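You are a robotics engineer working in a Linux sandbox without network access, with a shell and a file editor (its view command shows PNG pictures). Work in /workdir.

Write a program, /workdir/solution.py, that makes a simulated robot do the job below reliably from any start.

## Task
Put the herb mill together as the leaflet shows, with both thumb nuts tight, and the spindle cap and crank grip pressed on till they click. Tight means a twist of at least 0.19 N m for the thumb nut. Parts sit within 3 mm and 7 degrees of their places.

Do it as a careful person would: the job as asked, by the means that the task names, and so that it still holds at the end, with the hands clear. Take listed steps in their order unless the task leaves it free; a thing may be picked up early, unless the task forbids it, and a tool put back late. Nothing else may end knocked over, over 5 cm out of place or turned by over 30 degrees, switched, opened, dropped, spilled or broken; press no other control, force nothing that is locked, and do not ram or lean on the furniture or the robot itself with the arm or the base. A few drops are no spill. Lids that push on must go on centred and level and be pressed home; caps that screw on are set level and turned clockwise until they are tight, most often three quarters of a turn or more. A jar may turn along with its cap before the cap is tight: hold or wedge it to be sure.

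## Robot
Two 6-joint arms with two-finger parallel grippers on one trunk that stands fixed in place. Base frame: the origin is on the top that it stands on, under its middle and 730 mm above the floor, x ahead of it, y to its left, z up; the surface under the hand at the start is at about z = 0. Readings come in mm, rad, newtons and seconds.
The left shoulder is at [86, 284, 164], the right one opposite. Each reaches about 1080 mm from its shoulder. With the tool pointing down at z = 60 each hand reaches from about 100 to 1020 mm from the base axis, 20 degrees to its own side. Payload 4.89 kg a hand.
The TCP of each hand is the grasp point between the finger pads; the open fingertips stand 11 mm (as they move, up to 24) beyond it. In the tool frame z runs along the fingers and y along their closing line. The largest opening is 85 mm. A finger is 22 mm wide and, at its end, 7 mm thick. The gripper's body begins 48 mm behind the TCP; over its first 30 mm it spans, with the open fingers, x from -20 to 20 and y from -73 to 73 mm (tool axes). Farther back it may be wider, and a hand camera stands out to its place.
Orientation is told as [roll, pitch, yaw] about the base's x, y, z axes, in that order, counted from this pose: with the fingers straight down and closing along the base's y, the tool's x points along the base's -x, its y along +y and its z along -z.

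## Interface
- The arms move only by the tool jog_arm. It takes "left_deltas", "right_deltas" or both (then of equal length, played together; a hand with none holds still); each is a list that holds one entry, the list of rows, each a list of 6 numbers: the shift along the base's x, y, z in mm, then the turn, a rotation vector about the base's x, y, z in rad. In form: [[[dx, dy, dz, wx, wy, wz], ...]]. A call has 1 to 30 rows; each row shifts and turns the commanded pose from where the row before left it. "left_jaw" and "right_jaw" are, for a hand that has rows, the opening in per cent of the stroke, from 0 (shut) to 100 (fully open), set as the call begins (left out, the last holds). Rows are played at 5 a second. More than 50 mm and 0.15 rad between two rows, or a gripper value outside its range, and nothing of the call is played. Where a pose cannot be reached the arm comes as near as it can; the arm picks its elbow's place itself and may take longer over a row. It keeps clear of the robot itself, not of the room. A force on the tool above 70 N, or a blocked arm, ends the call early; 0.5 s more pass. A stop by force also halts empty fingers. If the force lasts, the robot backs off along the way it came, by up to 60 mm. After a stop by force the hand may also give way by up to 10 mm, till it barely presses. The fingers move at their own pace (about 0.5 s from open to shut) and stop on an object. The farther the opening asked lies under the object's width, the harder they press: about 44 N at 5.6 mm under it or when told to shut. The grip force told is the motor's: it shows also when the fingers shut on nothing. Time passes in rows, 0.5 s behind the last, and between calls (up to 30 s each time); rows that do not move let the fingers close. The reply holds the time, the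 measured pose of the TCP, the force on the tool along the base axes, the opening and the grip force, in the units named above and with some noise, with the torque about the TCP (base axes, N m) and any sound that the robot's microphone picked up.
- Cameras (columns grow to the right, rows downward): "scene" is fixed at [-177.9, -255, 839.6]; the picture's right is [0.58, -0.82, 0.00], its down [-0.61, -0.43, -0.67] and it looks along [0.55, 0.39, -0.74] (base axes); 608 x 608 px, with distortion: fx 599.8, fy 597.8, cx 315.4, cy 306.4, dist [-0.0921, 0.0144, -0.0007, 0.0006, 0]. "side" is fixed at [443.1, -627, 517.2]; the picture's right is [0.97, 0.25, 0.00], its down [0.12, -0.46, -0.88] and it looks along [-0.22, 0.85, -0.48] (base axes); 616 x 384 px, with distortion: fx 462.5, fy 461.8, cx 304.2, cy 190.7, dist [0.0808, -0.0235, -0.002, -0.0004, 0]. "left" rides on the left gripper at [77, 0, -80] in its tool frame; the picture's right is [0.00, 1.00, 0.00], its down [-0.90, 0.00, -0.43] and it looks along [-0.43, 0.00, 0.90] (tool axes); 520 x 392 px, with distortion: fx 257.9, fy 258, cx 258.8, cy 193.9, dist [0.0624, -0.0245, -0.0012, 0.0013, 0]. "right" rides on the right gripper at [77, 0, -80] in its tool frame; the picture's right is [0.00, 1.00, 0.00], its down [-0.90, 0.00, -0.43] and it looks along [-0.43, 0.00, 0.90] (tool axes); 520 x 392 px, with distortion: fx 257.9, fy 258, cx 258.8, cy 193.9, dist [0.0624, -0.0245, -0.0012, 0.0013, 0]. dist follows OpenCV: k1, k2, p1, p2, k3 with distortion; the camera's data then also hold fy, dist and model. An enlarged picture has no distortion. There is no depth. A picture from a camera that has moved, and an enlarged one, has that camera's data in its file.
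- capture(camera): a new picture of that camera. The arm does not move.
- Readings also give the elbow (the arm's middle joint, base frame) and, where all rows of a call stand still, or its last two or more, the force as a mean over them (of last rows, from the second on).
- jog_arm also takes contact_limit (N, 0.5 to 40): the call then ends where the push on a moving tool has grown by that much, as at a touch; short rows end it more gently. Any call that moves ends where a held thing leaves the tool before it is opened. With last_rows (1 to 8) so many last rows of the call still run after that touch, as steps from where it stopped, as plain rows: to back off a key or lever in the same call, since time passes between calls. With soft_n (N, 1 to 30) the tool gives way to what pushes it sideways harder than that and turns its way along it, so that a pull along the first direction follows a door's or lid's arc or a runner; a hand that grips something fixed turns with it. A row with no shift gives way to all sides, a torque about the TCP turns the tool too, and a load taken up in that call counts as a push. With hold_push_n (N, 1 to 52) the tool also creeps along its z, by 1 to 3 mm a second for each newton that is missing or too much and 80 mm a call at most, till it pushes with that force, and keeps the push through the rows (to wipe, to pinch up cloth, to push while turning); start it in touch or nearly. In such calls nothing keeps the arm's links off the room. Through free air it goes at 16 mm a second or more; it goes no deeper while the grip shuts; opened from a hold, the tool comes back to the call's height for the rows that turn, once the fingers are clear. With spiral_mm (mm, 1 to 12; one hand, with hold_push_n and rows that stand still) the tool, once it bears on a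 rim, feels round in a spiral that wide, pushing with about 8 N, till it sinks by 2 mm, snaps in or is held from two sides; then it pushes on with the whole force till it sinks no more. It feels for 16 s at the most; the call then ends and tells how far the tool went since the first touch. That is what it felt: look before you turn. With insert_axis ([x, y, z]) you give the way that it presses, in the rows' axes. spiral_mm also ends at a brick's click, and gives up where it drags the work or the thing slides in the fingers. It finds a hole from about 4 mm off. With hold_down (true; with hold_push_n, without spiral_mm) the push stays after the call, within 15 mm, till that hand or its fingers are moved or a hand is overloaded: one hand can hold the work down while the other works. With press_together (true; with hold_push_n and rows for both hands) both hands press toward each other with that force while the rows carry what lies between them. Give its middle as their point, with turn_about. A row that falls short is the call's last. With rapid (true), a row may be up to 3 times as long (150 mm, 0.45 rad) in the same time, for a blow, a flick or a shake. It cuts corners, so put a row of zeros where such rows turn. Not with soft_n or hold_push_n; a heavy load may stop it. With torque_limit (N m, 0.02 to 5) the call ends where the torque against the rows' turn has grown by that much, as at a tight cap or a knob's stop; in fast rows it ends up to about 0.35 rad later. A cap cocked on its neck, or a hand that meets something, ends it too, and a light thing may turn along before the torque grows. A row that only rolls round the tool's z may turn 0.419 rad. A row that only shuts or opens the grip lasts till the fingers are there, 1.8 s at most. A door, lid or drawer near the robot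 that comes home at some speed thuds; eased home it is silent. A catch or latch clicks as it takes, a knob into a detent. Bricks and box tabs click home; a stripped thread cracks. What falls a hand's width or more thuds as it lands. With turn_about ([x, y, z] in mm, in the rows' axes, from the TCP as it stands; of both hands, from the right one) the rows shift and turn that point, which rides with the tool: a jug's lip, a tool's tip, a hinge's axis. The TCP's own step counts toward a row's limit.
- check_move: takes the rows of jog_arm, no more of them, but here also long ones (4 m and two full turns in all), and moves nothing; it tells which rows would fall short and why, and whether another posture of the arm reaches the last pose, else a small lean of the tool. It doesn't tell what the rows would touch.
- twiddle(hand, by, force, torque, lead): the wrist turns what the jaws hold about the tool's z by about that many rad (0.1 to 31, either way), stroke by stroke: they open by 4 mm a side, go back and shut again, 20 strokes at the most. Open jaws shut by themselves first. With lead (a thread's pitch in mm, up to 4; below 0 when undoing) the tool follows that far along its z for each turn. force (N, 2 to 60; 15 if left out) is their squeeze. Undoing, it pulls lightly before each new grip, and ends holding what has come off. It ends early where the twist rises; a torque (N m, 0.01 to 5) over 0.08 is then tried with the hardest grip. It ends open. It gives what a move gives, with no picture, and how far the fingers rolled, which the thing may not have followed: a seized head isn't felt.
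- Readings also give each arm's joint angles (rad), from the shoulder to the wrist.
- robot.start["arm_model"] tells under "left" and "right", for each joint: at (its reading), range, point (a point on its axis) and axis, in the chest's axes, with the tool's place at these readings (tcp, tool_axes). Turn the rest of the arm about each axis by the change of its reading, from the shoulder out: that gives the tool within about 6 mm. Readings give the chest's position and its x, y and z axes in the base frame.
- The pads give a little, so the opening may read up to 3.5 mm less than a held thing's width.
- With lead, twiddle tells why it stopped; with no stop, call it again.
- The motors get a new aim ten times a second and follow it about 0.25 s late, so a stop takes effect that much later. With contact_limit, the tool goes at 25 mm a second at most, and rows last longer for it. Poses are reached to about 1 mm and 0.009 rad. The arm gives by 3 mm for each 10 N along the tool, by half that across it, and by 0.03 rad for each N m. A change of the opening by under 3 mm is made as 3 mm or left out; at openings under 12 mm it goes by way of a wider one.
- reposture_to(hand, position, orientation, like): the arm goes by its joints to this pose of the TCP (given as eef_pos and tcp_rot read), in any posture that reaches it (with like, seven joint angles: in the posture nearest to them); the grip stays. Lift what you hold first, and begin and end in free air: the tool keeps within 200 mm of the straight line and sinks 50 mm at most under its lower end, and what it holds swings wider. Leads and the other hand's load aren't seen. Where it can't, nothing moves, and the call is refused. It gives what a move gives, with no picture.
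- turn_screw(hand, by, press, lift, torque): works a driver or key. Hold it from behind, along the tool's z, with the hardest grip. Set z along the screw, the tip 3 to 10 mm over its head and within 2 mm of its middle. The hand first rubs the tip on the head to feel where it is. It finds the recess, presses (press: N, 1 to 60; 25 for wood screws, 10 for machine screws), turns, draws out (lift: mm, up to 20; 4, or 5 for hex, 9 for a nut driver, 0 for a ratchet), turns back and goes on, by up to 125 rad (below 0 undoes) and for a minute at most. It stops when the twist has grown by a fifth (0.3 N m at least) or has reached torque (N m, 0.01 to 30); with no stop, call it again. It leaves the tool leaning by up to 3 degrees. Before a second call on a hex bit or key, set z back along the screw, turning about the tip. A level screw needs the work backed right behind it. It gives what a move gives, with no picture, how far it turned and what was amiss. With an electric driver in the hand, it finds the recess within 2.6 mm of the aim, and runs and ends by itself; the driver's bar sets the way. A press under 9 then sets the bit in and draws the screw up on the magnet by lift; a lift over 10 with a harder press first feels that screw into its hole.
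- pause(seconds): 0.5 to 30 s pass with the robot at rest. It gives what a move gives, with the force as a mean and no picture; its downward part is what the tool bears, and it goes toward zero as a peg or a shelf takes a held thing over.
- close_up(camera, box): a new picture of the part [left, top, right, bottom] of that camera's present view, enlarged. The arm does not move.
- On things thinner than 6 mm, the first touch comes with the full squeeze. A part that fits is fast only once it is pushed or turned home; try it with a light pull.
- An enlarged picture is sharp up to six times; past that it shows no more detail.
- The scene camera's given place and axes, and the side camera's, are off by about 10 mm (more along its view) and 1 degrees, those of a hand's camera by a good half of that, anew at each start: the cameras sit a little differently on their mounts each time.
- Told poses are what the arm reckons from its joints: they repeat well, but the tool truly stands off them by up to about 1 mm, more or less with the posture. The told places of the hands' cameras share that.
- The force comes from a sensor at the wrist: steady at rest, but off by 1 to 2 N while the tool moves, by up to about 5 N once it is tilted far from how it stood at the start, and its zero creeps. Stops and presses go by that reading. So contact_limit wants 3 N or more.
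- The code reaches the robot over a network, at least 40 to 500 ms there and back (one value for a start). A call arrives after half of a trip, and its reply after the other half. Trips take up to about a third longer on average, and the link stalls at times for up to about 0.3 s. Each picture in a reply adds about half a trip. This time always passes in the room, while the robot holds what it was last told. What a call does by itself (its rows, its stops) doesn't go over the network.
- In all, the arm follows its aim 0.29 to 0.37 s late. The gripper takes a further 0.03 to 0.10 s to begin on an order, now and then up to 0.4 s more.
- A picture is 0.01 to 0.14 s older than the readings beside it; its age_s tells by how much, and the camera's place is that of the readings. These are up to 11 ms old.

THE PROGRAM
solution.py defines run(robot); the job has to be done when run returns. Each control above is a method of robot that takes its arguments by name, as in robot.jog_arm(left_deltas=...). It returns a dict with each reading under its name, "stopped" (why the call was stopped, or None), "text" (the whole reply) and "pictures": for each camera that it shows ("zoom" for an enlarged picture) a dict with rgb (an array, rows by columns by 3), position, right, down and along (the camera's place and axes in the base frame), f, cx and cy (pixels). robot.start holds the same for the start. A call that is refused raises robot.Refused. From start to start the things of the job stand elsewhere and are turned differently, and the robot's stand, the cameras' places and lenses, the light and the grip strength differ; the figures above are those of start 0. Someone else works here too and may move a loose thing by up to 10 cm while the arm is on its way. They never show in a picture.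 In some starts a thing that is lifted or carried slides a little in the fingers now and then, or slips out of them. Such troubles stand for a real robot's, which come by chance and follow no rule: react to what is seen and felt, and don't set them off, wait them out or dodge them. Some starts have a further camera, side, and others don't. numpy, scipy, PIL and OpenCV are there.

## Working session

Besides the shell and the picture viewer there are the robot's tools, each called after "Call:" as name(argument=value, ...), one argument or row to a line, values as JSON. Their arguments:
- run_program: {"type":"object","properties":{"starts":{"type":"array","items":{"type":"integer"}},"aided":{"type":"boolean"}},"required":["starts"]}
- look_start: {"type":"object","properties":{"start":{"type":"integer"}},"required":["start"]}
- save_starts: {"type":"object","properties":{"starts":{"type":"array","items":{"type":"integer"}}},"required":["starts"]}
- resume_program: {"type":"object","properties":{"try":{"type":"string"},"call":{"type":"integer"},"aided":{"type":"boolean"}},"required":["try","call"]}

Start 0 reads:
clock: 0.0
left_eef_pos: [526.9, 372.4, 277.2]
left_tcp_rot: [0.002, 0.0, 0.0]
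left_ft_force: [0.0, 0.0, 0.0]
left_moment: [0.0, 0.0, 0.0]
left_gripper_width: 85.2
left_grip_force: 0.1
left_joint angles: [-0.187, -0.086, 0.0, 1.831, 1.745, 1.573, -0.187]
left_elbow: [26.2, 406.0, 586.8]
right_eef_pos: [546.3, -130.0, 326.6]
right_tcp_rot: [0.0, 0.0, -0.002]
right_ft_force: [0.0, 0.0, 0.0]
right_moment: [0.0, 0.0, 0.0]
right_gripper_width: 85.2
right_grip_force: 0.0
right_joint angles: [0.298, 0.138, 0.0, 1.475, 1.613, 1.571, 0.3]
right_elbow: [114.0, -396.0, 584.9]
chest position: [0.1, 0.1, 163.9]
chest axes: [[1.0, 0.0, 0.0], [0.0, 1.0, 0.0], [0.0, 0.0, 1.0]]
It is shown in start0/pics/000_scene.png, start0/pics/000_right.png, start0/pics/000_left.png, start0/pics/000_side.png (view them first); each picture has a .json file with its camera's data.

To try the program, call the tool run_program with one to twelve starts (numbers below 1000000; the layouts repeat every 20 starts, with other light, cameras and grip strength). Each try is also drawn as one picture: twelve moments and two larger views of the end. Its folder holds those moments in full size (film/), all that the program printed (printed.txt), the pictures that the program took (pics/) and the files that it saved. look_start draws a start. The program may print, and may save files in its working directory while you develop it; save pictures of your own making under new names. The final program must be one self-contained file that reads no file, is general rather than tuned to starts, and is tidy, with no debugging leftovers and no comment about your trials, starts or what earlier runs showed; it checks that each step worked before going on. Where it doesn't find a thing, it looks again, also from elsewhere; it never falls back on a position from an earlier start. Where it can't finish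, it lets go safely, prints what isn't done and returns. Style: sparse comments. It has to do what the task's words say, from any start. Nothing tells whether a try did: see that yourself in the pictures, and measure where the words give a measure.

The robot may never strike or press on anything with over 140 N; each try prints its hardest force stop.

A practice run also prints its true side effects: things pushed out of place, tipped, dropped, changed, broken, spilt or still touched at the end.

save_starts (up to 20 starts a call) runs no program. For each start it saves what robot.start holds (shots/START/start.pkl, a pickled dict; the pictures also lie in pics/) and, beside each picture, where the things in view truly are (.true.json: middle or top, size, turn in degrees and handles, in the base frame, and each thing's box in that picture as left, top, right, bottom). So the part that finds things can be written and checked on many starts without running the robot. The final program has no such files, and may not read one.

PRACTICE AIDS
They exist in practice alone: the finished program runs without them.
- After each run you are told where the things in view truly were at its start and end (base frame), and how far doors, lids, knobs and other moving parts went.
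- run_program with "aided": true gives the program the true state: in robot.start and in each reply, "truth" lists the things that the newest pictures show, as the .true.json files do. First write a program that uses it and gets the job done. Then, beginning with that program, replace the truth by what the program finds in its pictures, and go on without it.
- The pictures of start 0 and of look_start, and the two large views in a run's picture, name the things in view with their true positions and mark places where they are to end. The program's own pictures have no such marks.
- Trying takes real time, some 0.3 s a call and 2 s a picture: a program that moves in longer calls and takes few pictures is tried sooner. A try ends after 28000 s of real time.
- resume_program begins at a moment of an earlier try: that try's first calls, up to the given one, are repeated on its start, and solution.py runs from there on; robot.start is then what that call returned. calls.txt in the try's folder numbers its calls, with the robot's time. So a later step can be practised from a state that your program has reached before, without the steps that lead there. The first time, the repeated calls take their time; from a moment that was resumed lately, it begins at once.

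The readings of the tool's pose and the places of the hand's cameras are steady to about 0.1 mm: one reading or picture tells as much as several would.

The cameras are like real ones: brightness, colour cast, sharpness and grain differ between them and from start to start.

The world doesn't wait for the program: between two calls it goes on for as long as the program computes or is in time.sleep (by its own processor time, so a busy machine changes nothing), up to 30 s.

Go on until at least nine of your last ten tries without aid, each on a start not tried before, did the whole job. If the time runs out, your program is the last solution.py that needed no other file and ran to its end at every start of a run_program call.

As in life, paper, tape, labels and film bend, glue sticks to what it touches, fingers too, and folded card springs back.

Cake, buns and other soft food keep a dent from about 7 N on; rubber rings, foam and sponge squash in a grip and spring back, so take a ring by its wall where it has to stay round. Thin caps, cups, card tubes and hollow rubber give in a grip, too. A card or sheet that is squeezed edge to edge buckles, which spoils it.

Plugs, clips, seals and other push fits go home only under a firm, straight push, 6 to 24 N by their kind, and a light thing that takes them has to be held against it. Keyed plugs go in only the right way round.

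```bash
cd /workdir; ls -laR . | head -60; nproc; free -g; python3 -V; pip list 2>/dev/null | head -50
```

```text
.:
total 16
drwxr-xr-x  4 agent agent 4096 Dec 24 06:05 .
drwxr-xr-x 22 root  root  4096 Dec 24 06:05 ..
drwxr-xr-x  2 agent agent 4096 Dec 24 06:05 pics
drwxr-xr-x  3 agent agent 4096 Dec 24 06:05 start0

./pics:
total 8
drwxr-xr-x 2 agent agent 4096 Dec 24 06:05 .
drwxr-xr-x 4 agent agent 4096 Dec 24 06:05 ..

./start0:
total 12
drwxr-xr-x 3 agent agent 4096 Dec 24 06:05 .
drwxr-xr-x 4 agent agent 4096 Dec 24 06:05 ..
drwxr-xr-x 2 agent agent 4096 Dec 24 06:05 pics

./start0/pics:
total 1416
drwxr-xr-x 2 agent agent   4096 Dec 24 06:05 .
drwxr-xr-x 3 agent agent   4096 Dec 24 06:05 ..
-rw-r--r-- 1 agent agent    271 Jan  1  1970 000_left.json
-rw-r--r-- 1 agent agent 254875 Jan  1  1970 000_left.png
-rw-r--r-- 1 agent agent    273 Jan  1  1970 000_right.json
-rw-r--r-- 1 agent agent 278828 Jan  1  1970 000_right.png
-rw-r--r-- 1 agent agent    271 Jan  1  1970 000_scene.json
-rw-r--r-- 1 agent agent 544960 Jan  1  1970 000_scene.png
-rw-r--r-- 1 agent agent    272 Jan  1  1970 000_side.json
-rw-r--r-- 1 agent agent 335743 Jan  1  1970 000_side.png
2
               total        used        free      shared  buff/cache   available
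Mem:               3           0           3           0           0           3
Swap:              0           0           0
Python 3.13.15
```

View /workdir/start0/pics/000_scene.png

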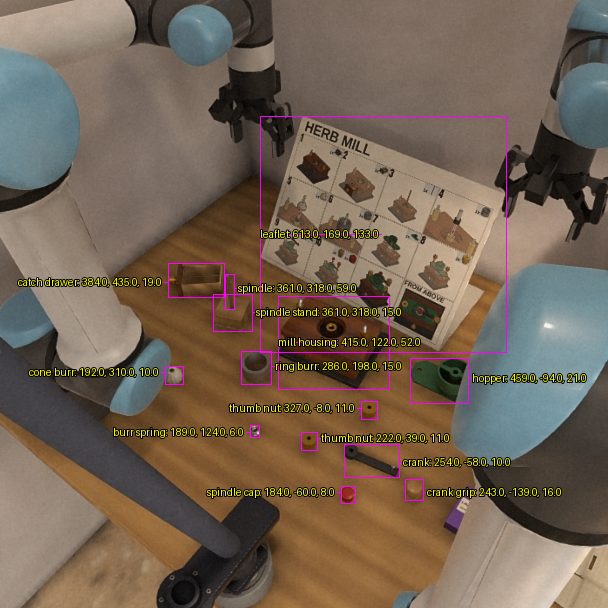

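View /workdir/start0/pics/000_right.png

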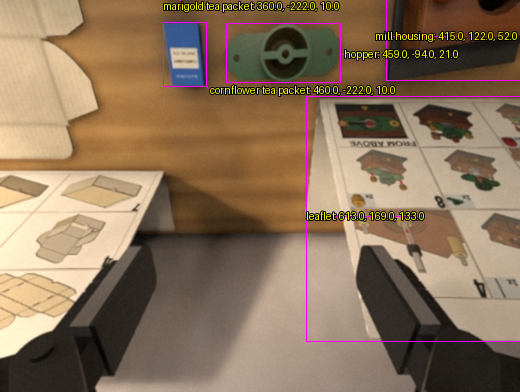

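View /workdir/start0/pics/000_left.png

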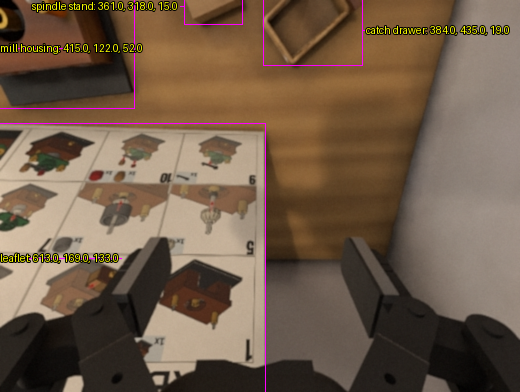

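View /workdir/start0/pics/000_side.png

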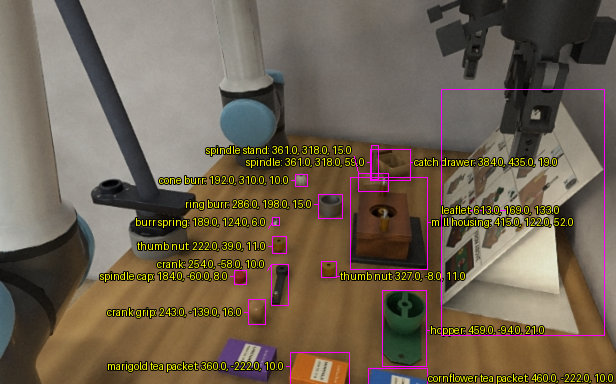

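Call:
save_starts(
  starts=[0,1,2,3,4,5,6,7,8,9,10,11,12,13,14,15,16,17,18,19],
)

```text
shots/0: start.pkl, pics/000_scene.true.json, pics/000_right.true.json, pics/000_left.true.json, pics/000_side.true.json
shots/1: start.pkl, pics/000_scene.true.json, pics/000_right.true.json, pics/000_left.true.json, pics/000_side.true.json
shots/2: start.pkl, pics/000_scene.true.json, pics/000_right.true.json, pics/000_left.true.json, pics/000_side.true.json
shots/3: start.pkl, pics/000_scene.true.json, pics/000_right.true.json, pics/000_left.true.json, pics/000_side.true.json
shots/4: start.pkl, pics/000_scene.true.json, pics/000_right.true.json, pics/000_left.true.json, pics/000_side.true.json
shots/5: start.pkl, pics/000_scene.true.json, pics/000_right.true.json, pics/000_left.true.json, pics/000_side.true.json
shots/6: start.pkl, pics/000_scene.true.json, pics/000_right.true.json, pics/000_left.true.json, pics/000_side.true.json
shots/7: start.pkl, pics/000_scene.true.json, pics/000_right.true.json, pics/000_left.true.json, pics/000_side.true.json
shots/8: start.pkl, pics/000_scene.true.json, pics/000_right.true.json, pics/000_left.true.json, pics/000_side.true.json
shots/9: start.pkl, pics/000_scene.true.json, pics/000_right.true.json, pics/000_left.true.json, pics/000_side.true.json
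shots/10: start.pkl, pics/000_scene.true.json, pics/000_right.true.json, pics/000_left.true.json, pics/000_side.true.json
shots/11: start.pkl, pics/000_scene.true.json, pics/000_right.true.json, pics/000_left.true.json, pics/000_side.true.json
shots/12: start.pkl, pics/000_scene.true.json, pics/000_right.true.json, pics/000_left.true.json, pics/000_side.true.json
shots/13: start.pkl, pics/000_scene.true.json, pics/000_right.true.json, pics/000_left.true.json, pics/000_side.true.json
shots/14: start.pkl, pics/000_scene.true.json, pics/000_right.true.json, pics/000_left.true.json, pics/000_side.true.json
shots/15: start.pkl, pics/000_scene.true.json, pics/000_right.true.json, pics/000_left.true.json, pics/000_side.true.json
shots/16: start.pkl, pics/000_scene.true.json, pics/000_right.true.json, pics/000_left.true.json, pics/000_side.true.json
shots/17: start.pkl, pics/000_scene.true.json, pics/000_right.true.json, pics/000_left.true.json, pics/000_side.true.json
shots/18: start.pkl, pics/000_scene.true.json, pics/000_right.true.json, pics/000_left.true.json, pics/000_side.true.json
shots/19: start.pkl, pics/000_scene.true.json, pics/000_right.true.json, pics/000_left.true.json, pics/000_side.true.json
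```

```bash
cd /workdir; ls shots/0 shots/0/pics; cat shots/0/pics/000_scene.true.json; echo; cat shots/0/pics/000_side.true.json; python3 -c "
import pickle
d=pickle.load(open('shots/0/start.pkl','rb'))
for k,v in d.items():
    if k=='pictures':
        for c,p in v.items(): print(c,{kk:(vv if kk!='rgb' else vv.shape) for kk,vv in p.items()})
    else: print(k,v)
"
```

```text
shots/0:
pics
start.pkl

shots/0/pics:
000_left.json
000_left.png
000_left.true.json
000_right.json
000_right.png
000_right.true.json
000_scene.json
000_scene.png
000_scene.true.json
000_side.json
000_side.png
000_side.true.json
{"time_s": 0.0, "things": [{"name": "mill housing", "centre": [415.0, 122.0, 52.0], "size": [160.0, 135.0, 104.0], "yaw": 97.0, "tilt": 0, "foot_top_z": [0.0, 104.0], "box": [278, 296, 389, 389]}, {"name": "catch drawer", "centre": [384.0, 435.0, 19.0], "size": [60.0, 106.0, 38.0], "yaw": -140.0, "tilt": 0, "foot_top_z": [0.0, 38.0], "box": [168, 263, 224, 297]}, {"name": "spindle", "centre": [361.0, 318.0, 59.0], "size": [8.0, 8.0, 109.0], "yaw": -70.0, "tilt": 0, "foot_top_z": [4.0, 113.0], "box": [225, 274, 234, 309]}, {"name": "burr spring", "centre": [189.0, 124.0, 6.0], "size": [15.0, 15.0, 12.0], "yaw": -82.0, "tilt": 0, "foot_top_z": [0.0, 12.0], "box": [250, 425, 259, 437]}, {"name": "cone burr", "centre": [192.0, 310.0, 10.0], "size": [32.0, 32.0, 20.0], "yaw": -35.0, "tilt": 0, "foot_top_z": [0.0, 20.0], "box": [165, 366, 183, 384]}, {"name": "ring burr", "centre": [286.0, 198.0, 15.0], "size": [50.0, 50.0, 30.0], "yaw": -81.0, "tilt": 0, "foot_top_z": [0.0, 30.0], "box": [241, 351, 271, 384]}, {"name": "hopper", "centre": [459.0, -94.0, 21.0], "size": [148.0, 60.0, 42.0], "yaw": -87.0, "tilt": 0, "foot_top_z": [0.0, 42.0], "box": [410, 358, 468, 403]}, {"name":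 "crank", "centre": [254.0, -58.0, 10.0], "size": [90.0, 22.0, 19.0], "yaw": -81.0, "tilt": 0, "foot_top_z": [0.0, 19.0], "box": [344, 444, 399, 477]}, {"name": "thumb nut", "centre": [222.0, 39.0, 11.0], "size": [25.0, 25.0, 22.0], "yaw": -29.0, "tilt": 0, "foot_top_z": [0.0, 22.0], "box": [301, 432, 317, 450]}, {"name": "thumb nut", "centre": [327.0, -8.0, 11.0], "size": [25.0, 25.0, 22.0], "yaw": 119.0, "tilt": 0, "foot_top_z": [0.0, 22.0], "box": [361, 401, 377, 419]}, {"name": "spindle cap", "centre": [184.0, -60.0, 8.0], "size": [20.0, 20.0, 15.0], "yaw": 179.0, "tilt": 0, "foot_top_z": [0.0, 15.0], "box": [341, 486, 355, 503]}, {"name": "crank grip", "centre": [243.0, -139.0, 16.0], "size": [26.0, 26.0, 31.0], "yaw": 57.0, "tilt": 0, "foot_top_z": [0.0, 31.0], "box": [405, 479, 423, 500]}, {"name": "leaflet", "centre": [613.0, 169.0, 133.0], "size": [420.0, 193.0, 265.0], "yaw": -91.0, "tilt": 0, "foot_top_z": [0.0, 265.0], "box": [260, 116, 506, 352]}, {"name": "spindle stand", "centre": [361.0, 318.0, 15.0], "size": [55.0, 55.0, 30.0], "yaw": -70.0, "tilt": 0, "foot_top_z": [0.0, 30.0], "box": [213, 294, 252, 331]}, {"name": "cornflower tea packet", "centre": [460.0, -222.0, 10.0], "size": [42.0, 70.0, 20.0], "yaw": -90.0, "tilt": 0, "foot_top_z": [0.0, 20.0]}, {"name": "marigold tea packet", "centre": [360.0, -222.0, 10.0], "size": [42.0, 70.0, 20.0], "yaw": -90.0, "tilt": 0, "foot_top_z": [0.0, 20.0]}]}
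{"time_s": 0.0, "things": [{"name": "mill housing", "centre": [415.0, 122.0, 52.0], "size": [160.0, 135.0, 104.0], "yaw": 97.0, "tilt": 0, "foot_top_z": [0.0, 104.0], "box": [350, 177, 427, 269]}, {"name": "catch drawer", "centre": [384.0, 435.0, 19.0], "size": [60.0, 106.0, 38.0], "yaw": -140.0, "tilt": 0, "foot_top_z": [0.0, 38.0], "box": [370, 149, 410, 180]}, {"name": "spindle", "centre": [361.0, 318.0, 59.0], "size": [8.0, 8.0, 109.0], "yaw": -70.0, "tilt": 0, "foot_top_z": [4.0, 113.0], "box": [371, 145, 378, 179]}, {"name": "burr spring", "centre": [189.0, 124.0, 6.0], "size": [15.0, 15.0, 12.0], "yaw": -82.0, "tilt": 0, "foot_top_z": [0.0, 12.0], "box": [272, 217, 279, 225]}, {"name": "cone burr", "centre": [192.0, 310.0, 10.0], "size": [32.0, 32.0, 20.0], "yaw": -35.0, "tilt": 0, "foot_top_z": [0.0, 20.0], "box": [295, 174, 307, 186]}, {"name": "ring burr", "centre": [286.0, 198.0, 15.0], "size": [50.0, 50.0, 30.0], "yaw": -81.0, "tilt": 0, "foot_top_z": [0.0, 30.0], "box": [318, 194, 342, 218]}, {"name": "hopper", "centre": [459.0, -94.0, 21.0], "size": [148.0, 60.0, 42.0], "yaw": -87.0, "tilt": 0, "foot_top_z": [0.0, 42.0], "box": [382, 290, 426, 366]}, {"name": "crank", "centre": [254.0, -58.0, 10.0], "size": [90.0, 22.0, 19.0], "yaw": -81.0, "tilt": 0, "foot_top_z": [0.0, 19.0], "box": [271, 264, 288, 305]}, {"name": "thumb nut", "centre": [222.0, 39.0, 11.0], "size": [25.0, 25.0, 22.0], "yaw": -29.0, "tilt": 0, "foot_top_z": [0.0, 22.0], "box": [272, 236, 286, 253]}, {"name": "thumb nut", "centre": [327.0, -8.0, 11.0], "size": [25.0, 25.0, 22.0], "yaw": 119.0, "tilt": 0, "foot_top_z": [0.0, 22.0], "box": [321, 261, 336, 277]}, {"name": "spindle cap", "centre": [184.0, -60.0, 8.0], "size": [20.0, 20.0, 15.0], "yaw": 179.0, "tilt": 0, "foot_top_z": [0.0, 15.0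], "box": [234, 270, 246, 284]}, {"name": "crank grip", "centre": [243.0, -139.0, 16.0], "size": [26.0, 26.0, 31.0], "yaw": 57.0, "tilt": 0, "foot_top_z": [0.0, 31.0], "box": [248, 299, 265, 324]}, {"name": "leaflet", "centre": [613.0, 169.0, 133.0], "size": [420.0, 193.0, 265.0], "yaw": -91.0, "tilt": 0, "foot_top_z": [0.0, 265.0], "box": [441, 89, 604, 335]}, {"name": "spindle stand", "centre": [361.0, 318.0, 15.0], "size": [55.0, 55.0, 30.0], "yaw": -70.0, "tilt": 0, "foot_top_z": [0.0, 30.0], "box": [358, 173, 388, 191]}, {"name": "cornflower tea packet", "centre": [460.0, -222.0, 10.0], "size": [42.0, 70.0, 20.0], "yaw": -90.0, "tilt": 0, "foot_top_z": [0.0, 20.0], "box": [368, 368, 427, 386]}, {"name": "marigold tea packet", "centre": [360.0, -222.0, 10.0], "size": [42.0, 70.0, 20.0], "yaw": -90.0, "tilt": 0, "foot_top_z": [0.0, 20.0], "box": [290, 352, 349, 385]}]}stopped None
text clock: 0.0
left_eef_pos: [526.9, 372.4, 277.2]
left_tcp_rot: [0.002, 0.0, 0.0]
left_ft_force: [0.0, 0.0, 0.0]
left_moment: [0.0, 0.0, 0.0]
left_gripper_width: 85.2
left_grip_force: 0.1
left_joint angles: [-0.187, -0.086, 0.0, 1.831, 1.745, 1.573, -0.187]
left_elbow: [26.2, 406.0, 586.8]
right_eef_pos: [546.3, -130.0, 326.6]
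right_tcp_rot: [0.0, 0.0, -0.002]
right_ft_force: [0.0, 0.0, 0.0]
right_moment: [0.0, 0.0, 0.0]
right_gripper_width: 85.2
right_grip_force: 0.0
right_joint angles: [0.298, 0.138, 0.0, 1.475, 1.613, 1.571, 0.3]
right_elbow: [114.0, -396.0, 584.9]
chest position: [0.1, 0.1, 163.9]
chest axes: [[1.0, 0.0, 0.0], [0.0, 1.0, 0.0], [0.0, 0.0, 1.0]]
clock 0.0
left_eef_pos [526.9, 372.4, 277.2]
left_tcp_rot [0.002, 0.0, 0.0]
left_ft_force [0.0, 0.0, 0.0]
left_moment [0.0, 0.0, 0.0]
left_gripper_width 85.2
left_grip_force 0.1
left_joint angles [-0.187, -0.086, 0.0, 1.831, 1.745, 1.573, -0.187]
left_elbow [26.2, 406.0, 586.8]
right_eef_pos [546.3, -130.0, 326.6]
right_tcp_rot [0.0, 0.0, -0.002]
right_ft_force [0.0, 0.0, 0.0]
right_moment [0.0, 0.0, 0.0]
right_gripper_width 85.2
right_grip_force 0.0
right_joint angles [0.298, 0.138, 0.0, 1.475, 1.613, 1.571, 0.3]
right_elbow [114.0, -396.0, 584.9]
chest position [0.1, 0.1, 163.9]
chest axes [[1.0, 0.0, 0.0], [0.0, 1.0, 0.0], [0.0, 0.0, 1.0]]
scene {'position': array([-177.9, -255. ,  839.6]), 'right': array([ 0.5756, -0.8177,  0.    ]), 'down': array([-0.6051, -0.426 , -0.6726]), 'along': array([ 0.55  ,  0.3871, -0.74  ]), 'f': 599.8, 'cx': 315.4, 'cy': 306.4, 'fy': 597.8, 'dist': array([-0.0921,  0.0144, -0.0007,  0.0006,  0.    ]), 'model': 'radial', 'age_s': 0.096, 'rgb': (608, 608, 3)}
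right {'position': array([ 468.8, -129.9,  406.6]), 'right': array([3.2e-03, 1.0e+00, 8.0e-04]), 'down': array([ 0.9025, -0.0033,  0.4308]), 'along': array([ 4.308e-01, -7.000e-04, -9.025e-01]), 'f': 257.9, 'cx': 258.8, 'cy': 193.9, 'fy': 258.0, 'dist': array([ 0.0624, -0.0245, -0.0012,  0.0013,  0.    ]), 'model': 'radial', 'age_s': 0.047, 'rgb': (392, 520, 3)}
left {'position': array([450.8, 371.9, 356.9]), 'right': array([0.0012, 1.    , 0.0033]), 'down': array([ 0.9028, -0.0024,  0.4302]), 'along': array([ 0.4302,  0.0025, -0.9028]), 'f': 257.9, 'cx': 258.8, 'cy': 193.9, 'fy': 258.0, 'dist': array([ 0.0624, -0.0245, -0.0012,  0.0013,  0.    ]), 'model': 'radial', 'age_s': 0.048, 'rgb': (392, 520, 3)}
side {'position': array([ 443.1, -627. ,  517.2]), 'right': array([0.9674, 0.2534, 0.    ]), 'down': array([ 0.1213, -0.463 , -0.878 ]), 'along': array([-0.2225,  0.8494, -0.4786]), 'f': 462.5, 'cx': 304.2, 'cy': 190.7, 'fy': 461.8, 'dist': array([ 0.0808, -0.0235, -0.002 , -0.0004,  0.    ]), 'model': 'radial', 'age_s': 0.072, 'rgb': (384, 616, 3)}
arm_model {'left': {'at': [-0.18692, -0.08517, 0.0, 1.83085, 1.74603, 1.57307, -0.18675], 'range': [[-2.96706, 2.96706], [-1.65806, 1.95477], [0.0, 0.0], [0.03491, 2.86234], [-1.15192, 4.76475], [-2.96706, 2.96706], [-3.05433, 3.05433]], 'point': [[60.0, 420.0, 0.0], [85.6, 284.4, 0.0], [85.6, 284.4, 0.0], [25.8, 406.4, 423.5], [405.1, 478.1, 355.2], [428.7, 353.3, 355.2], [526.9, 372.2, 255.3]], 'axis': [[0.0, 0.0, -1.0], [-0.1858, 0.9826, 0.0], [0.0, 0.0, 0.0], [-0.1858, 0.9826, 0.0], [0.1858, -0.9826, 0.0], [0.9826, 0.1858, 0.0003], [0.0002, -0.0024, 1.0]], 'slides': [False, False, False, False, False, False, False], 'tcp': [526.9, 372.5, 113.2], 'tool_axes': [[-1.0, -0.0001, 0.0002], [-0.0001, 1.0, 0.0024], [-0.0002, 0.0024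, -1.0]]}, 'right': {'at': [0.29897, 0.13788, 0.0, 1.47445, 1.61234, 1.57097, 0.30089], 'range': [[-2.96706, 2.96706], [-1.65806, 1.95477], [0.0, 0.0], [0.03491, 2.86234], [-1.15192, 4.76475], [-2.96706, 2.96706], [-3.05433, 3.05433]], 'point': [[60.0, -420.0, 0.0], [19.4, -288.1, 0.0], [19.4, -288.1, 0.0], [113.8, -396.1, 421.0], [488.1, -280.8, 404.7], [450.7, -159.4, 404.7], [546.2, -130.0, 304.7]], 'axis': [[0.0, 0.0, 1.0], [-0.2945, 0.9557, 0.0], [0.0, 0.0, 0.0], [-0.2945, 0.9557, 0.0], [0.2945, -0.9557, 0.0], [-0.9557, -0.2945, 0.0], [0.0001, -0.0002, -1.0]], 'slides': [False, False, False, False, False, False, False], 'tcp': [546.2, -130.0, 162.7], 'tool_axes': [[-1.0, 0.0019, -0.0001], [0.0019, 1.0, -0.0002], [0.0001, -0.0002, -1.0]]}}
```

```bash
cd /workdir; mkdir -p dev v; cat > dev/sheet.py <<'E'
import pickle,cv2,numpy as np,json
ims=[]
for s in range(20):
    d=pickle.load(open(f'shots/{s}/start.pkl','rb'))
    ims.append(d['scene']['rgb'])
    t=json.load(open(f'shots/{s}/pics/000_scene.true.json'))
    print('==',s,d['left_eef_pos'],d['right_eef_pos'],d['scene']['position'],'side' in d, d['scene']['rgb'].shape, d['left']['rgb'].shape, d['left']['f'],d['chest position'])
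    print('   '+'; '.join(f"{o['name']} {[int(x) for x in o['centre']]} {int(o['yaw'])}" for o in t['things']))
for k in range(0,20,6):
    g=ims[k:k+6]
    while len(g)<6: g.append(np.zeros_like(g[0]))
    im=np.vstack([np.hstack(g[:3]),np.hstack(g[3:])])
    cv2.imwrite(f'v/sheet{k}.png',im[...,::-1])
E
python3 dev/sheet.py
```

```text
Traceback (most recent call last):
  File "/workdir/dev/sheet.py", line 5, in <module>
    ims.append(d['scene']['rgb'])
               ~^^^^^^^^^
KeyError: 'scene'
```

```bash
cd /workdir; sed -i "s/d\['scene'\]/d['pictures']['scene']/g; s/d\['left'\]/d['pictures']['left']/g; s/'side' in d/'side' in d['pictures']/" dev/sheet.py; python3 dev/sheet.py
```

```text
== 0 [526.9, 372.4, 277.2] [546.3, -130.0, 326.6] [-177.9 -255.   839.6] True (608, 608, 3) (392, 520, 3) 257.9 [0.1, 0.1, 163.9]
   mill housing [415, 122, 52] 97; catch drawer [384, 435, 19] -140; spindle [361, 318, 59] -70; burr spring [189, 124, 6] -82; cone burr [192, 310, 10] -35; ring burr [286, 198, 15] -81; hopper [459, -94, 21] -87; crank [254, -58, 10] -81; thumb nut [222, 39, 11] -29; thumb nut [327, -8, 11] 119; spindle cap [184, -60, 8] 179; crank grip [243, -139, 16] 57; leaflet [613, 169, 133] -91; spindle stand [361, 318, 15] -70; cornflower tea packet [460, -222, 10] -90; marigold tea packet [360, -222, 10] -90
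== 1 [449.2, 336.0, 347.0] [535.8, -166.8, 297.1] [  94.3 -386.5  930.6] True (608, 608, 3) (392, 520, 3) 257.9 [-0.0, 0.1, 164.1]
   mill housing [403, 105, 52] -153; catch drawer [363, 389, 19] -97; spindle [427, 273, 59] -111; burr spring [199, 95, 6] 28; cone burr [484, 371, 10] 135; ring burr [148, 287, 15] -17; hopper [342, -85, 21] 145; crank [189, 19, 10] 101; thumb nut [361, -190, 11] 9; thumb nut [133, 15, 11] 131; spindle cap [483, -103, 8] 54; crank grip [566, -166, 16] -122; cornflower tea packet [460, -272, 10] -90; leaflet [625, 81, 133] -92; spindle stand [427, 273, 15] -111; marigold tea packet [360, -272, 10] -90
== 2 [443.8, 342.8, 271.4] [556.2, -78.8, 323.5] [ 511.9 -563.2  590.8] True (608, 608, 3) (392, 520, 3) 257.9 [0.1, 0.1, 164.0]
   mill housing [274, 108, 52] 27; catch drawer [311, 356, 19] -116; spindle [428, 149, 59] -101; burr spring [479, 423, 6] -150; cone burr [294, -55, 10] 125; ring burr [386, 257, 15] 75; hopper [443, -77, 21] 92; crank [154, -112, 10] 85; thumb nut [312, 245, 11] 164; thumb nut [378, -96, 11] -107; spindle cap [103, -31, 8] -46; crank grip [458, 38, 16] -54; leaflet [628, 100, 133] -90; spindle stand [428, 149, 15] -101; cornflower tea packet [460, -272, 10] -90; marigold tea packet [360, -272, 10] -90
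== 3 [412.8, 379.8, 330.8] [560.8, -8.6, 322.0] [ 470.3 -533.3  642.5] True (608, 608, 3) (392, 520, 3) 257.9 [0.1, 0.0, 163.9]
   mill housing [223, 192, 52] -113; catch drawer [218, 417, 19] -151; spindle [375, 211, 59] -59; burr spring [134, 64, 6] 173; cone burr [54, 283, 10] -97; ring burr [371, 322, 15] 95; hopper [352, -139, 21] -86; crank [271, -71, 10] 64; thumb nut [201, 7, 11] 23; thumb nut [78, 82, 11] 19; spindle cap [252, -146, 8] -156; crank grip [131, -117, 16] 121; leaflet [534, 115, 133] -90; spindle stand [375, 211, 15] -59
== 4 [445.3, 598.9, 291.4] [560.2, -29.7, 272.0] [ 338.6 -250.1  876.4] True (608, 608, 3) (392, 520, 3) 257.9 [-0.1, 0.1, 164.0]
   mill housing [370, 254, 52] 90; catch drawer [194, 344, 19] 171; spindle [376, 433, 59] -110; burr spring [275, 370, 6] -177; cone burr [199, 536, 10] -130; ring burr [452, 550, 15] -79; hopper [370, -7, 21] -96; crank [31, 114, 10] 31; thumb nut [235, 217, 11] 178; thumb nut [480, 14, 11] -175; spindle cap [320, 138, 8] -114; crank grip [76, 192, 16] -105; cornflower tea packet [410, -122, 10] -90; spindle stand [376, 433, 15] -110; leaflet [577, 288, 133] -88; marigold tea packet [310, -122, 10] -90
== 5 [412.9, 380.5, 304.2] [387.9, -20.0, 368.0] [ 197.6 -585.2  643.4] True (608, 608, 3) (392, 520, 3) 257.9 [0.1, -0.0, 163.9]
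   mill housing [378, 100, 52] -90; catch drawer [142, 242, 19] -144; spindle [453, 248, 59] -82; burr spring [344, 233, 6] -52; cone burr [190, 99, 10] 39; ring burr [368, 294, 15] 40; hopper [411, -81, 21] 91; crank [204, -63, 10] -41; thumb nut [331, -209, 11] 149; thumb nut [229, 185, 11] 87; spindle cap [303, -27, 8] 68; crank grip [226, 43, 16] -145; spindle stand [453, 248, 15] -82; leaflet [623, 39, 133] -88; marigold tea packet [360, -272, 10] -90; cornflower tea packet [460, -272, 10] -90
== 6 [465.1, 313.3, 357.9] [553.1, -93.1, 262.2] [  33.1 -889.1  781.4] True (608, 608, 3) (392, 520, 3) 257.9 [0.1, 0.0, 164.0]
   mill housing [343, 179, 52] -94; catch drawer [387, 441, 19] 18; spindle [364, 327, 59] -62; burr spring [233, 117, 6] -133; cone burr [236, 213, 10] 178; ring burr [130, 154, 15] 84; hopper [409, -2, 21] -88; crank [132, -25, 10] -116; thumb nut [463, 187, 11] 20; thumb nut [204, -3, 11] -53; spindle cap [255, 14, 8] 52; crank grip [501, -159, 16] 109; cornflower tea packet [460, -222, 10] -90; leaflet [619, 168, 133] -87; marigold tea packet [360, -222, 10] -90; spindle stand [364, 327, 15] -62
== 7 [460.1, 320.2, 353.2] [622.4, -129.9, 271.5] [ 247.3 -397.2  883.5] True (608, 608, 3) (392, 520, 3) 257.9 [0.1, 0.1, 164.0]
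   mill housing [340, 86, 52] -97; catch drawer [174, 140, 19] -30; spindle [435, 302, 59] -89; burr spring [281, 371, 6] 118; cone burr [92, 281, 10] -80; ring burr [401, 421, 15] -35; hopper [440, -139, 21] 76; crank [266, -85, 10] 55; thumb nut [351, -87, 11] -117; thumb nut [259, -174, 11] 51; spindle cap [169, -24, 8] 33; crank grip [341, -139, 16] 83; leaflet [631, 146, 133] -90; cornflower tea packet [460, -272, 10] -90; spindle stand [435, 302, 15] -89; marigold tea packet [360, -272, 10] -90
== 8 [648.5, 348.5, 316.1] [531.7, -177.9, 310.7] [ 270.8 -620.3  680.1] True (608, 608, 3) (392, 520, 3) 257.9 [-0.1, -0.1, 164.2]Traceback (most recent call last):
  File "/workdir/dev/sheet.py", line 8, in <module>
    print('   '+'; '.join(f"{o['name']} {[int(x) for x in o['centre']]} {int(o['yaw'])}" for o in t['things']))
                ~~~~~~~~~^^^^^^^^^^^^^^^^^^^^^^^^^^^^^^^^^^^^^^^^^^^^^^^^^^^^^^^^^^^^^^^^^^^^^^^^^^^^^^^^^^^^^
  File "/workdir/dev/sheet.py", line 8, in <genexpr>
    print('   '+'; '.join(f"{o['name']} {[int(x) for x in o['centre']]} {int(o['yaw'])}" for o in t['things']))
                                                                             ~^^^^^^^
KeyError: 'yaw'
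```

```bash
cd /workdir; sed -i "s/int(o\['yaw'\])/o.get('yaw')/" dev/sheet.py; python3 dev/sheet.py | tail -24
```

```text
== 8 [648.5, 348.5, 316.1] [531.7, -177.9, 310.7] [ 270.8 -620.3  680.1] True (608, 608, 3) (392, 520, 3) 257.9 [-0.1, -0.1, 164.2]
   mill housing [399, 31, 52] -87.0; catch drawer [251, 283, 19] 86.0; spindle [340, 163, 59] -94.0; burr spring [338, 270, 6] 172.0; cone burr [244, -15, 10] 118.0; ring burr [505, 387, 15] -178.0; hopper [566, -193, 21] -178.0; crank [168, 111, 10] 111.0; thumb nut [443, -110, 11] 15.0; thumb nut [258, 50, 11] -168.0; spindle cap [166, -41, 8] 33.0; crank grip [276, -132, 16] 81.0; cornflower tea packet [460, -272, 10] -90.0; leaflet [615, 121, 133] -95.0; marigold tea packet [360, -272, 10] -90.0; cream mailer left lid wing [497, -437, 2] None
== 9 [541.6, 279.3, 333.3] [577.7, -245.8, 321.0] [ 334.1 -677.   651.4] True (608, 608, 3) (392, 520, 3) 257.9 [-0.1, -0.0, 164.1]
   mill housing [413, 74, 52] 157.0; catch drawer [212, 394, 19] -45.0; spindle [359, 292, 59] -125.0; burr spring [180, 221, 6] 178.0; cone burr [251, 191, 10] -168.0; ring burr [500, 427, 15] -87.0; hopper [567, -183, 21] -14.0; crank [154, -155, 10] -160.0; thumb nut [371, -121, 11] 66.0; thumb nut [295, -196, 11] 13.0; spindle cap [380, -60, 8] -149.0; crank grip [238, 59, 16] -17.0; leaflet [633, 120, 133] -90.0; cornflower tea packet [460, -272, 10] -90.0; spindle stand [359, 292, 15] -125.0; leaflet [680, -540, 148] -90.0
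== 10 [602.8, 268.3, 269.3] [520.6, -208.9, 366.1] [ 120.5 -614.1  624.6] True (608, 608, 3) (392, 520, 3) 257.9 [0.1, -0.0, 163.8]
   mill housing [362, 98, 52] 82.0; catch drawer [436, 427, 19] -107.0; spindle [403, 243, 59] -68.0; burr spring [252, 142, 6] -131.0; cone burr [190, 286, 10] -23.0; ring burr [371, 332, 15] -55.0; hopper [418, -115, 21] 91.0; crank [298, -144, 10] 91.0; thumb nut [208, 203, 11] -121.0; thumb nut [237, -177, 11] -121.0; spindle cap [506, -200, 8] -157.0; crank grip [195, -4, 16] 139.0; leaflet [630, 46, 133] -89.0; spindle stand [403, 243, 15] -68.0; cornflower tea packet [460, -272, 10] -90.0; marigold tea packet [360, -272, 10] -90.0
== 11 [556.6, 276.7, 277.0] [653.1, -282.0, 276.7] [ 494.8 -498.8  931.2] True (608, 608, 3) (392, 520, 3) 257.9 [0.1, 0.0, 163.9]
   mill housing [350, 109, 52] -16.0; catch drawer [193, 387, 19] -92.0; spindle [411, 244, 59] -80.0; burr spring [155, 222, 6] -103.0; cone burr [228, -48, 10] 125.0; ring burr [371, 401, 15] -153.0; hopper [373, -174, 21] 22.0; crank [179, 70, 10] -174.0; thumb nut [389, -35, 11] 150.0; thumb nut [475, -44, 11] 87.0; spindle cap [337, -22, 8] 115.0; crank grip [94, -53, 16] 128.0; leaflet [610, 98, 133] -89.0; spindle stand [411, 244, 15] -80.0; leaflet [681, -540, 148] -90.0; cornflower tea packet [460, -272, 10] -90.0
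== 12 [580.6, 342.0, 306.6] [555.4, -80.7, 299.8] [ 243.4 -607.2  592.3] True (608, 608, 3) (392, 520, 3) 257.9 [-0.0, -0.0, 164.1]
   mill housing [333, 85, 52] -74.0; catch drawer [189, 320, 19] -158.0; spindle [473, 260, 59] -119.0; burr spring [489, 434, 6] 35.0; cone burr [458, 144, 10] -89.0; ring burr [117, 147, 15] 92.0; hopper [478, -31, 21] -97.0; crank [272, -122, 10] 162.0; thumb nut [160, -149, 11] 114.0; thumb nut [392, -177, 11] 53.0; spindle cap [175, 47, 8] 19.0; crank grip [199, -36, 16] 64.0; leaflet [635, 79, 133] -90.0; spindle stand [473, 260, 15] -119.0; cornflower tea packet [460, -272, 10] -90.0; marigold tea packet [360, -272, 10] -90.0
== 13 [570.2, 279.9, 289.2] [528.3, -187.4, 354.6] [  92.7 -150.  1036.4] True (608, 608, 3) (392, 520, 3) 257.9 [0.0, 0.1, 163.8]
   mill housing [142, 128, 52] 167.0; catch drawer [186, 268, 19] 94.0; spindle [381, 314, 59] -71.0; burr spring [318, -26, 6] 132.0; cone burr [285, 457, 10] -45.0; ring burr [212, 425, 15] 138.0; hopper [478, -152, 21] -92.0; crank [407, 77, 10] -135.0; thumb nut [385, -138, 11] 74.0; thumb nut [404, -12, 11] -16.0; spindle cap [233, -172, 8] 3.0; crank grip [458, -27, 16] -130.0; leaflet [631, 109, 133] -90.0; spindle stand [381, 314, 15] -71.0; cornflower tea packet [460, -272, 10] -90.0; marigold tea packet [360, -272, 10] -90.0
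== 14 [477.4, 294.8, 344.7] [534.4, -170.2, 339.8] [-145.1  -10.  1409.2] True (608, 608, 3) (392, 520, 3) 257.9 [0.2, 0.1, 164.1]
   mill housing [374, 90, 52] 34.0; catch drawer [523, 421, 19] 50.0; spindle [412, 307, 59] -74.0; burr spring [228, 230, 6] 126.0; cone burr [136, 187, 10] -163.0; ring burr [322, 345, 15] -21.0; hopper [394, -114, 21] 79.0; crank [117, -6, 10] 132.0; thumb nut [227, -140, 11] -45.0; thumb nut [157, -137, 11] 33.0; spindle cap [218, 129, 8] -89.0; crank grip [219, -71, 16] 158.0; spindle stand [412, 307, 15] -74.0; cornflower tea packet [460, -272, 10] -90.0; leaflet [629, 100, 133] -90.0; marigold tea packet [360, -272, 10] -90.0
== 15 [497.1, 260.4, 343.3] [513.6, -224.4, 334.0] [  51.9 -385.6  908.6] True (608, 608, 3) (392, 520, 3) 257.9 [0.0, 0.0, 164.2]
   mill housing [389, 19, 52] -175.0; catch drawer [334, 326, 19] -166.0; spindle [533, 251, 59] -75.0; burr spring [361, 128, 6] 55.0; cone burr [640, 316, 10] 171.0; ring burr [216, 267, 15] -130.0; hopper [439, -155, 21] -70.0; crank [172, -21, 10] 58.0; thumb nut [96, -122, 11] 123.0; thumb nut [239, -14, 11] -57.0; spindle cap [246, 87, 8] 105.0; crank grip [178, -166, 16] -17.0; spindle stand [533, 251, 15] -75.0; cornflower tea packet [460, -272, 10] -90.0; leaflet [632, -36, 133] -91.0; marigold tea packet [360, -272, 10] -90.0
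== 16 [485.9, 279.5, 347.2] [576.9, -163.2, 341.1] [  71.   119.5 1068. ] True (608, 608, 3) (392, 520, 3) 257.9 [-0.0, -0.1, 164.0]
   mill housing [386, 161, 52] -90.0; catch drawer [236, 187, 19] -138.0; spindle [410, 289, 59] -77.0; burr spring [178, 45, 6] -15.0; cone burr [376, 381, 10] -162.0; ring burr [304, 379, 15] -53.0; hopper [379, 10, 21] -19.0; crank [100, 61, 10] 118.0; thumb nut [153, -22, 11] -44.0; thumb nut [209, -25, 11] 112.0; spindle cap [168, -133, 8] 12.0; crank grip [395, -117, 16] 121.0; leaflet [625, 50, 133] -89.0; spindle stand [410, 289, 15] -77.0; cornflower tea packet [460, -222, 10] -90.0; marigold tea packet [360, -222, 10] -90.0
== 17 [388.6, 404.9, 324.9] [469.0, 72.1, 269.3] [ 196.9 -543.1  615.9] True (608, 608, 3) (392, 520, 3) 257.9 [0.1, -0.1, 164.0]
   mill housing [314, 170, 52] -92.0; catch drawer [353, 513, 19] 84.0; spindle [405, 310, 59] -91.0; burr spring [289, 365, 6] -23.0; cone burr [84, 245, 10] -98.0; ring burr [468, 419, 15] 101.0; hopper [367, -84, 21] -155.0; crank [134, 54, 10] -57.0; thumb nut [212, 8, 11] -172.0; thumb nut [196, 237, 11] -18.0; spindle cap [260, -51, 8] -74.0; crank grip [166, -44, 16] -94.0; leaflet [572, 155, 133] -89.0; spindle stand [405, 310, 15] -91.0; cornflower tea packet [410, -222, 10] -90.0; marigold tea packet [310, -222, 10] -90.0
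== 18 [409.0, 459.0, 352.1] [474.8, 11.4, 287.1] [ 127.8 -278.6  828. ] True (608, 608, 3) (392, 520, 3) 257.9 [-0.1, -0.1, 164.1]
   mill housing [191, 237, 52] 20.0; catch drawer [280, 432, 19] -89.0; spindle [416, 350, 59] -74.0; burr spring [452, 523, 6] -65.0; cone burr [310, 562, 10] 158.0; ring burr [369, 226, 15] 108.0; hopper [156, 21, 21] -31.0; crank [310, 70, 10] -140.0; thumb nut [413, 14, 11] -95.0; thumb nut [179, 117, 11] -177.0; spindle cap [439, 189, 8] 113.0; crank grip [408, 62, 16] -34.0; leaflet [633, 201, 133] -91.0; cornflower tea packet [460, -172, 10] -90.0; marigold tea packet [360, -172, 10] -90.0; spindle stand [416, 350, 15] -74.0
== 19 [444.2, 470.7, 307.5] [557.4, -62.1, 340.4] [ 481.4 -502.7  613.5] True (608, 608, 3) (392, 520, 3) 257.9 [0.1, 0.1, 164.0]
   mill housing [241, 189, 52] -37.0; catch drawer [303, 347, 19] 88.0; spindle [463, 376, 59] -98.0; burr spring [237, 53, 6] 55.0; cone burr [302, 551, 10] -84.0; ring burr [353, 450, 15] 34.0; hopper [423, 136, 21] -76.0; crank [297, -14, 10] 145.0; thumb nut [103, 72, 11] -86.0; thumb nut [316, -105, 11] 71.0; spindle cap [506, 0, 8] -14.0; crank grip [436, -37, 16] 70.0; spindle stand [463, 376, 15] -98.0; cornflower tea packet [460, -172, 10] -90.0; leaflet [634, 235, 133] -90.0; marigold tea packet [360, -172, 10] -90.0
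```

View /workdir/v/sheet0.png

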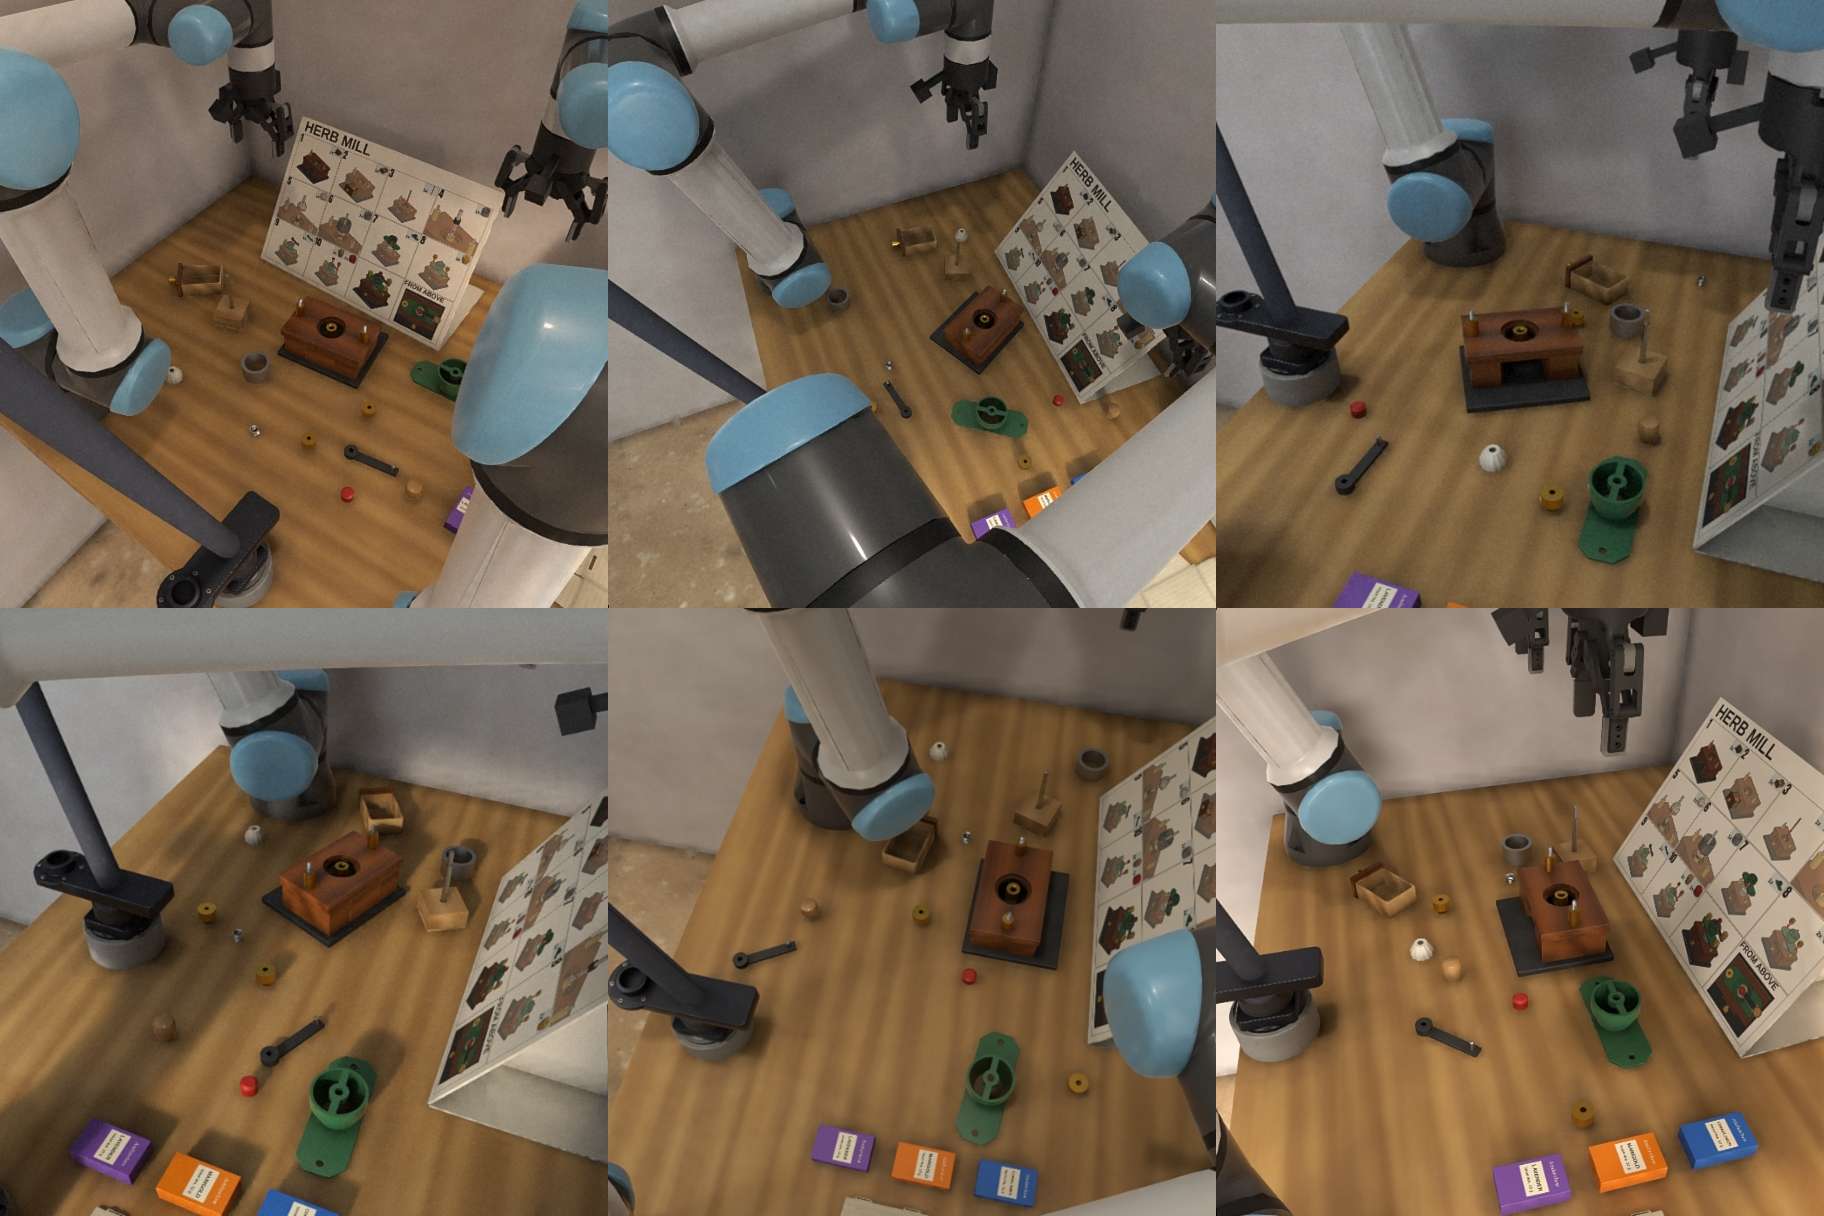

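```bash
cd /workdir; cat > solution.py <<'E'
import numpy as np, cv2
def run(robot):
    for i,b in enumerate([[260,110,390,240],[380,140,510,270],[255,200,385,330],[365,230,495,360],[270,285,400,395],[160,250,280,390],[290,390,430,510],[400,345,480,410]]):
        r=robot.close_up(camera='scene',box=b)
        if i==0: print(r['text'], {k:(v if k!='rgb' else v.shape) for k,v in r['pictures']['zoom'].items()}, r.keys())
    r=robot.capture(camera='left')
    print(r['text'], r.keys())
    r=robot.jog_arm(left_deltas=[[[0,0,10,0,0,0]]])
    print(r['text'], r.keys(), r['pictures'].keys())
    r=robot.close_up(camera='left',box=[0,120,130,220])
    print(r['text'], {k:(v if k!='rgb' else v.shape) for k,v in r['pictures']['zoom'].items()}, r.keys())
    print([a for a in dir(robot) if not a.startswith('_')])
E
```

```text
(no output)
```

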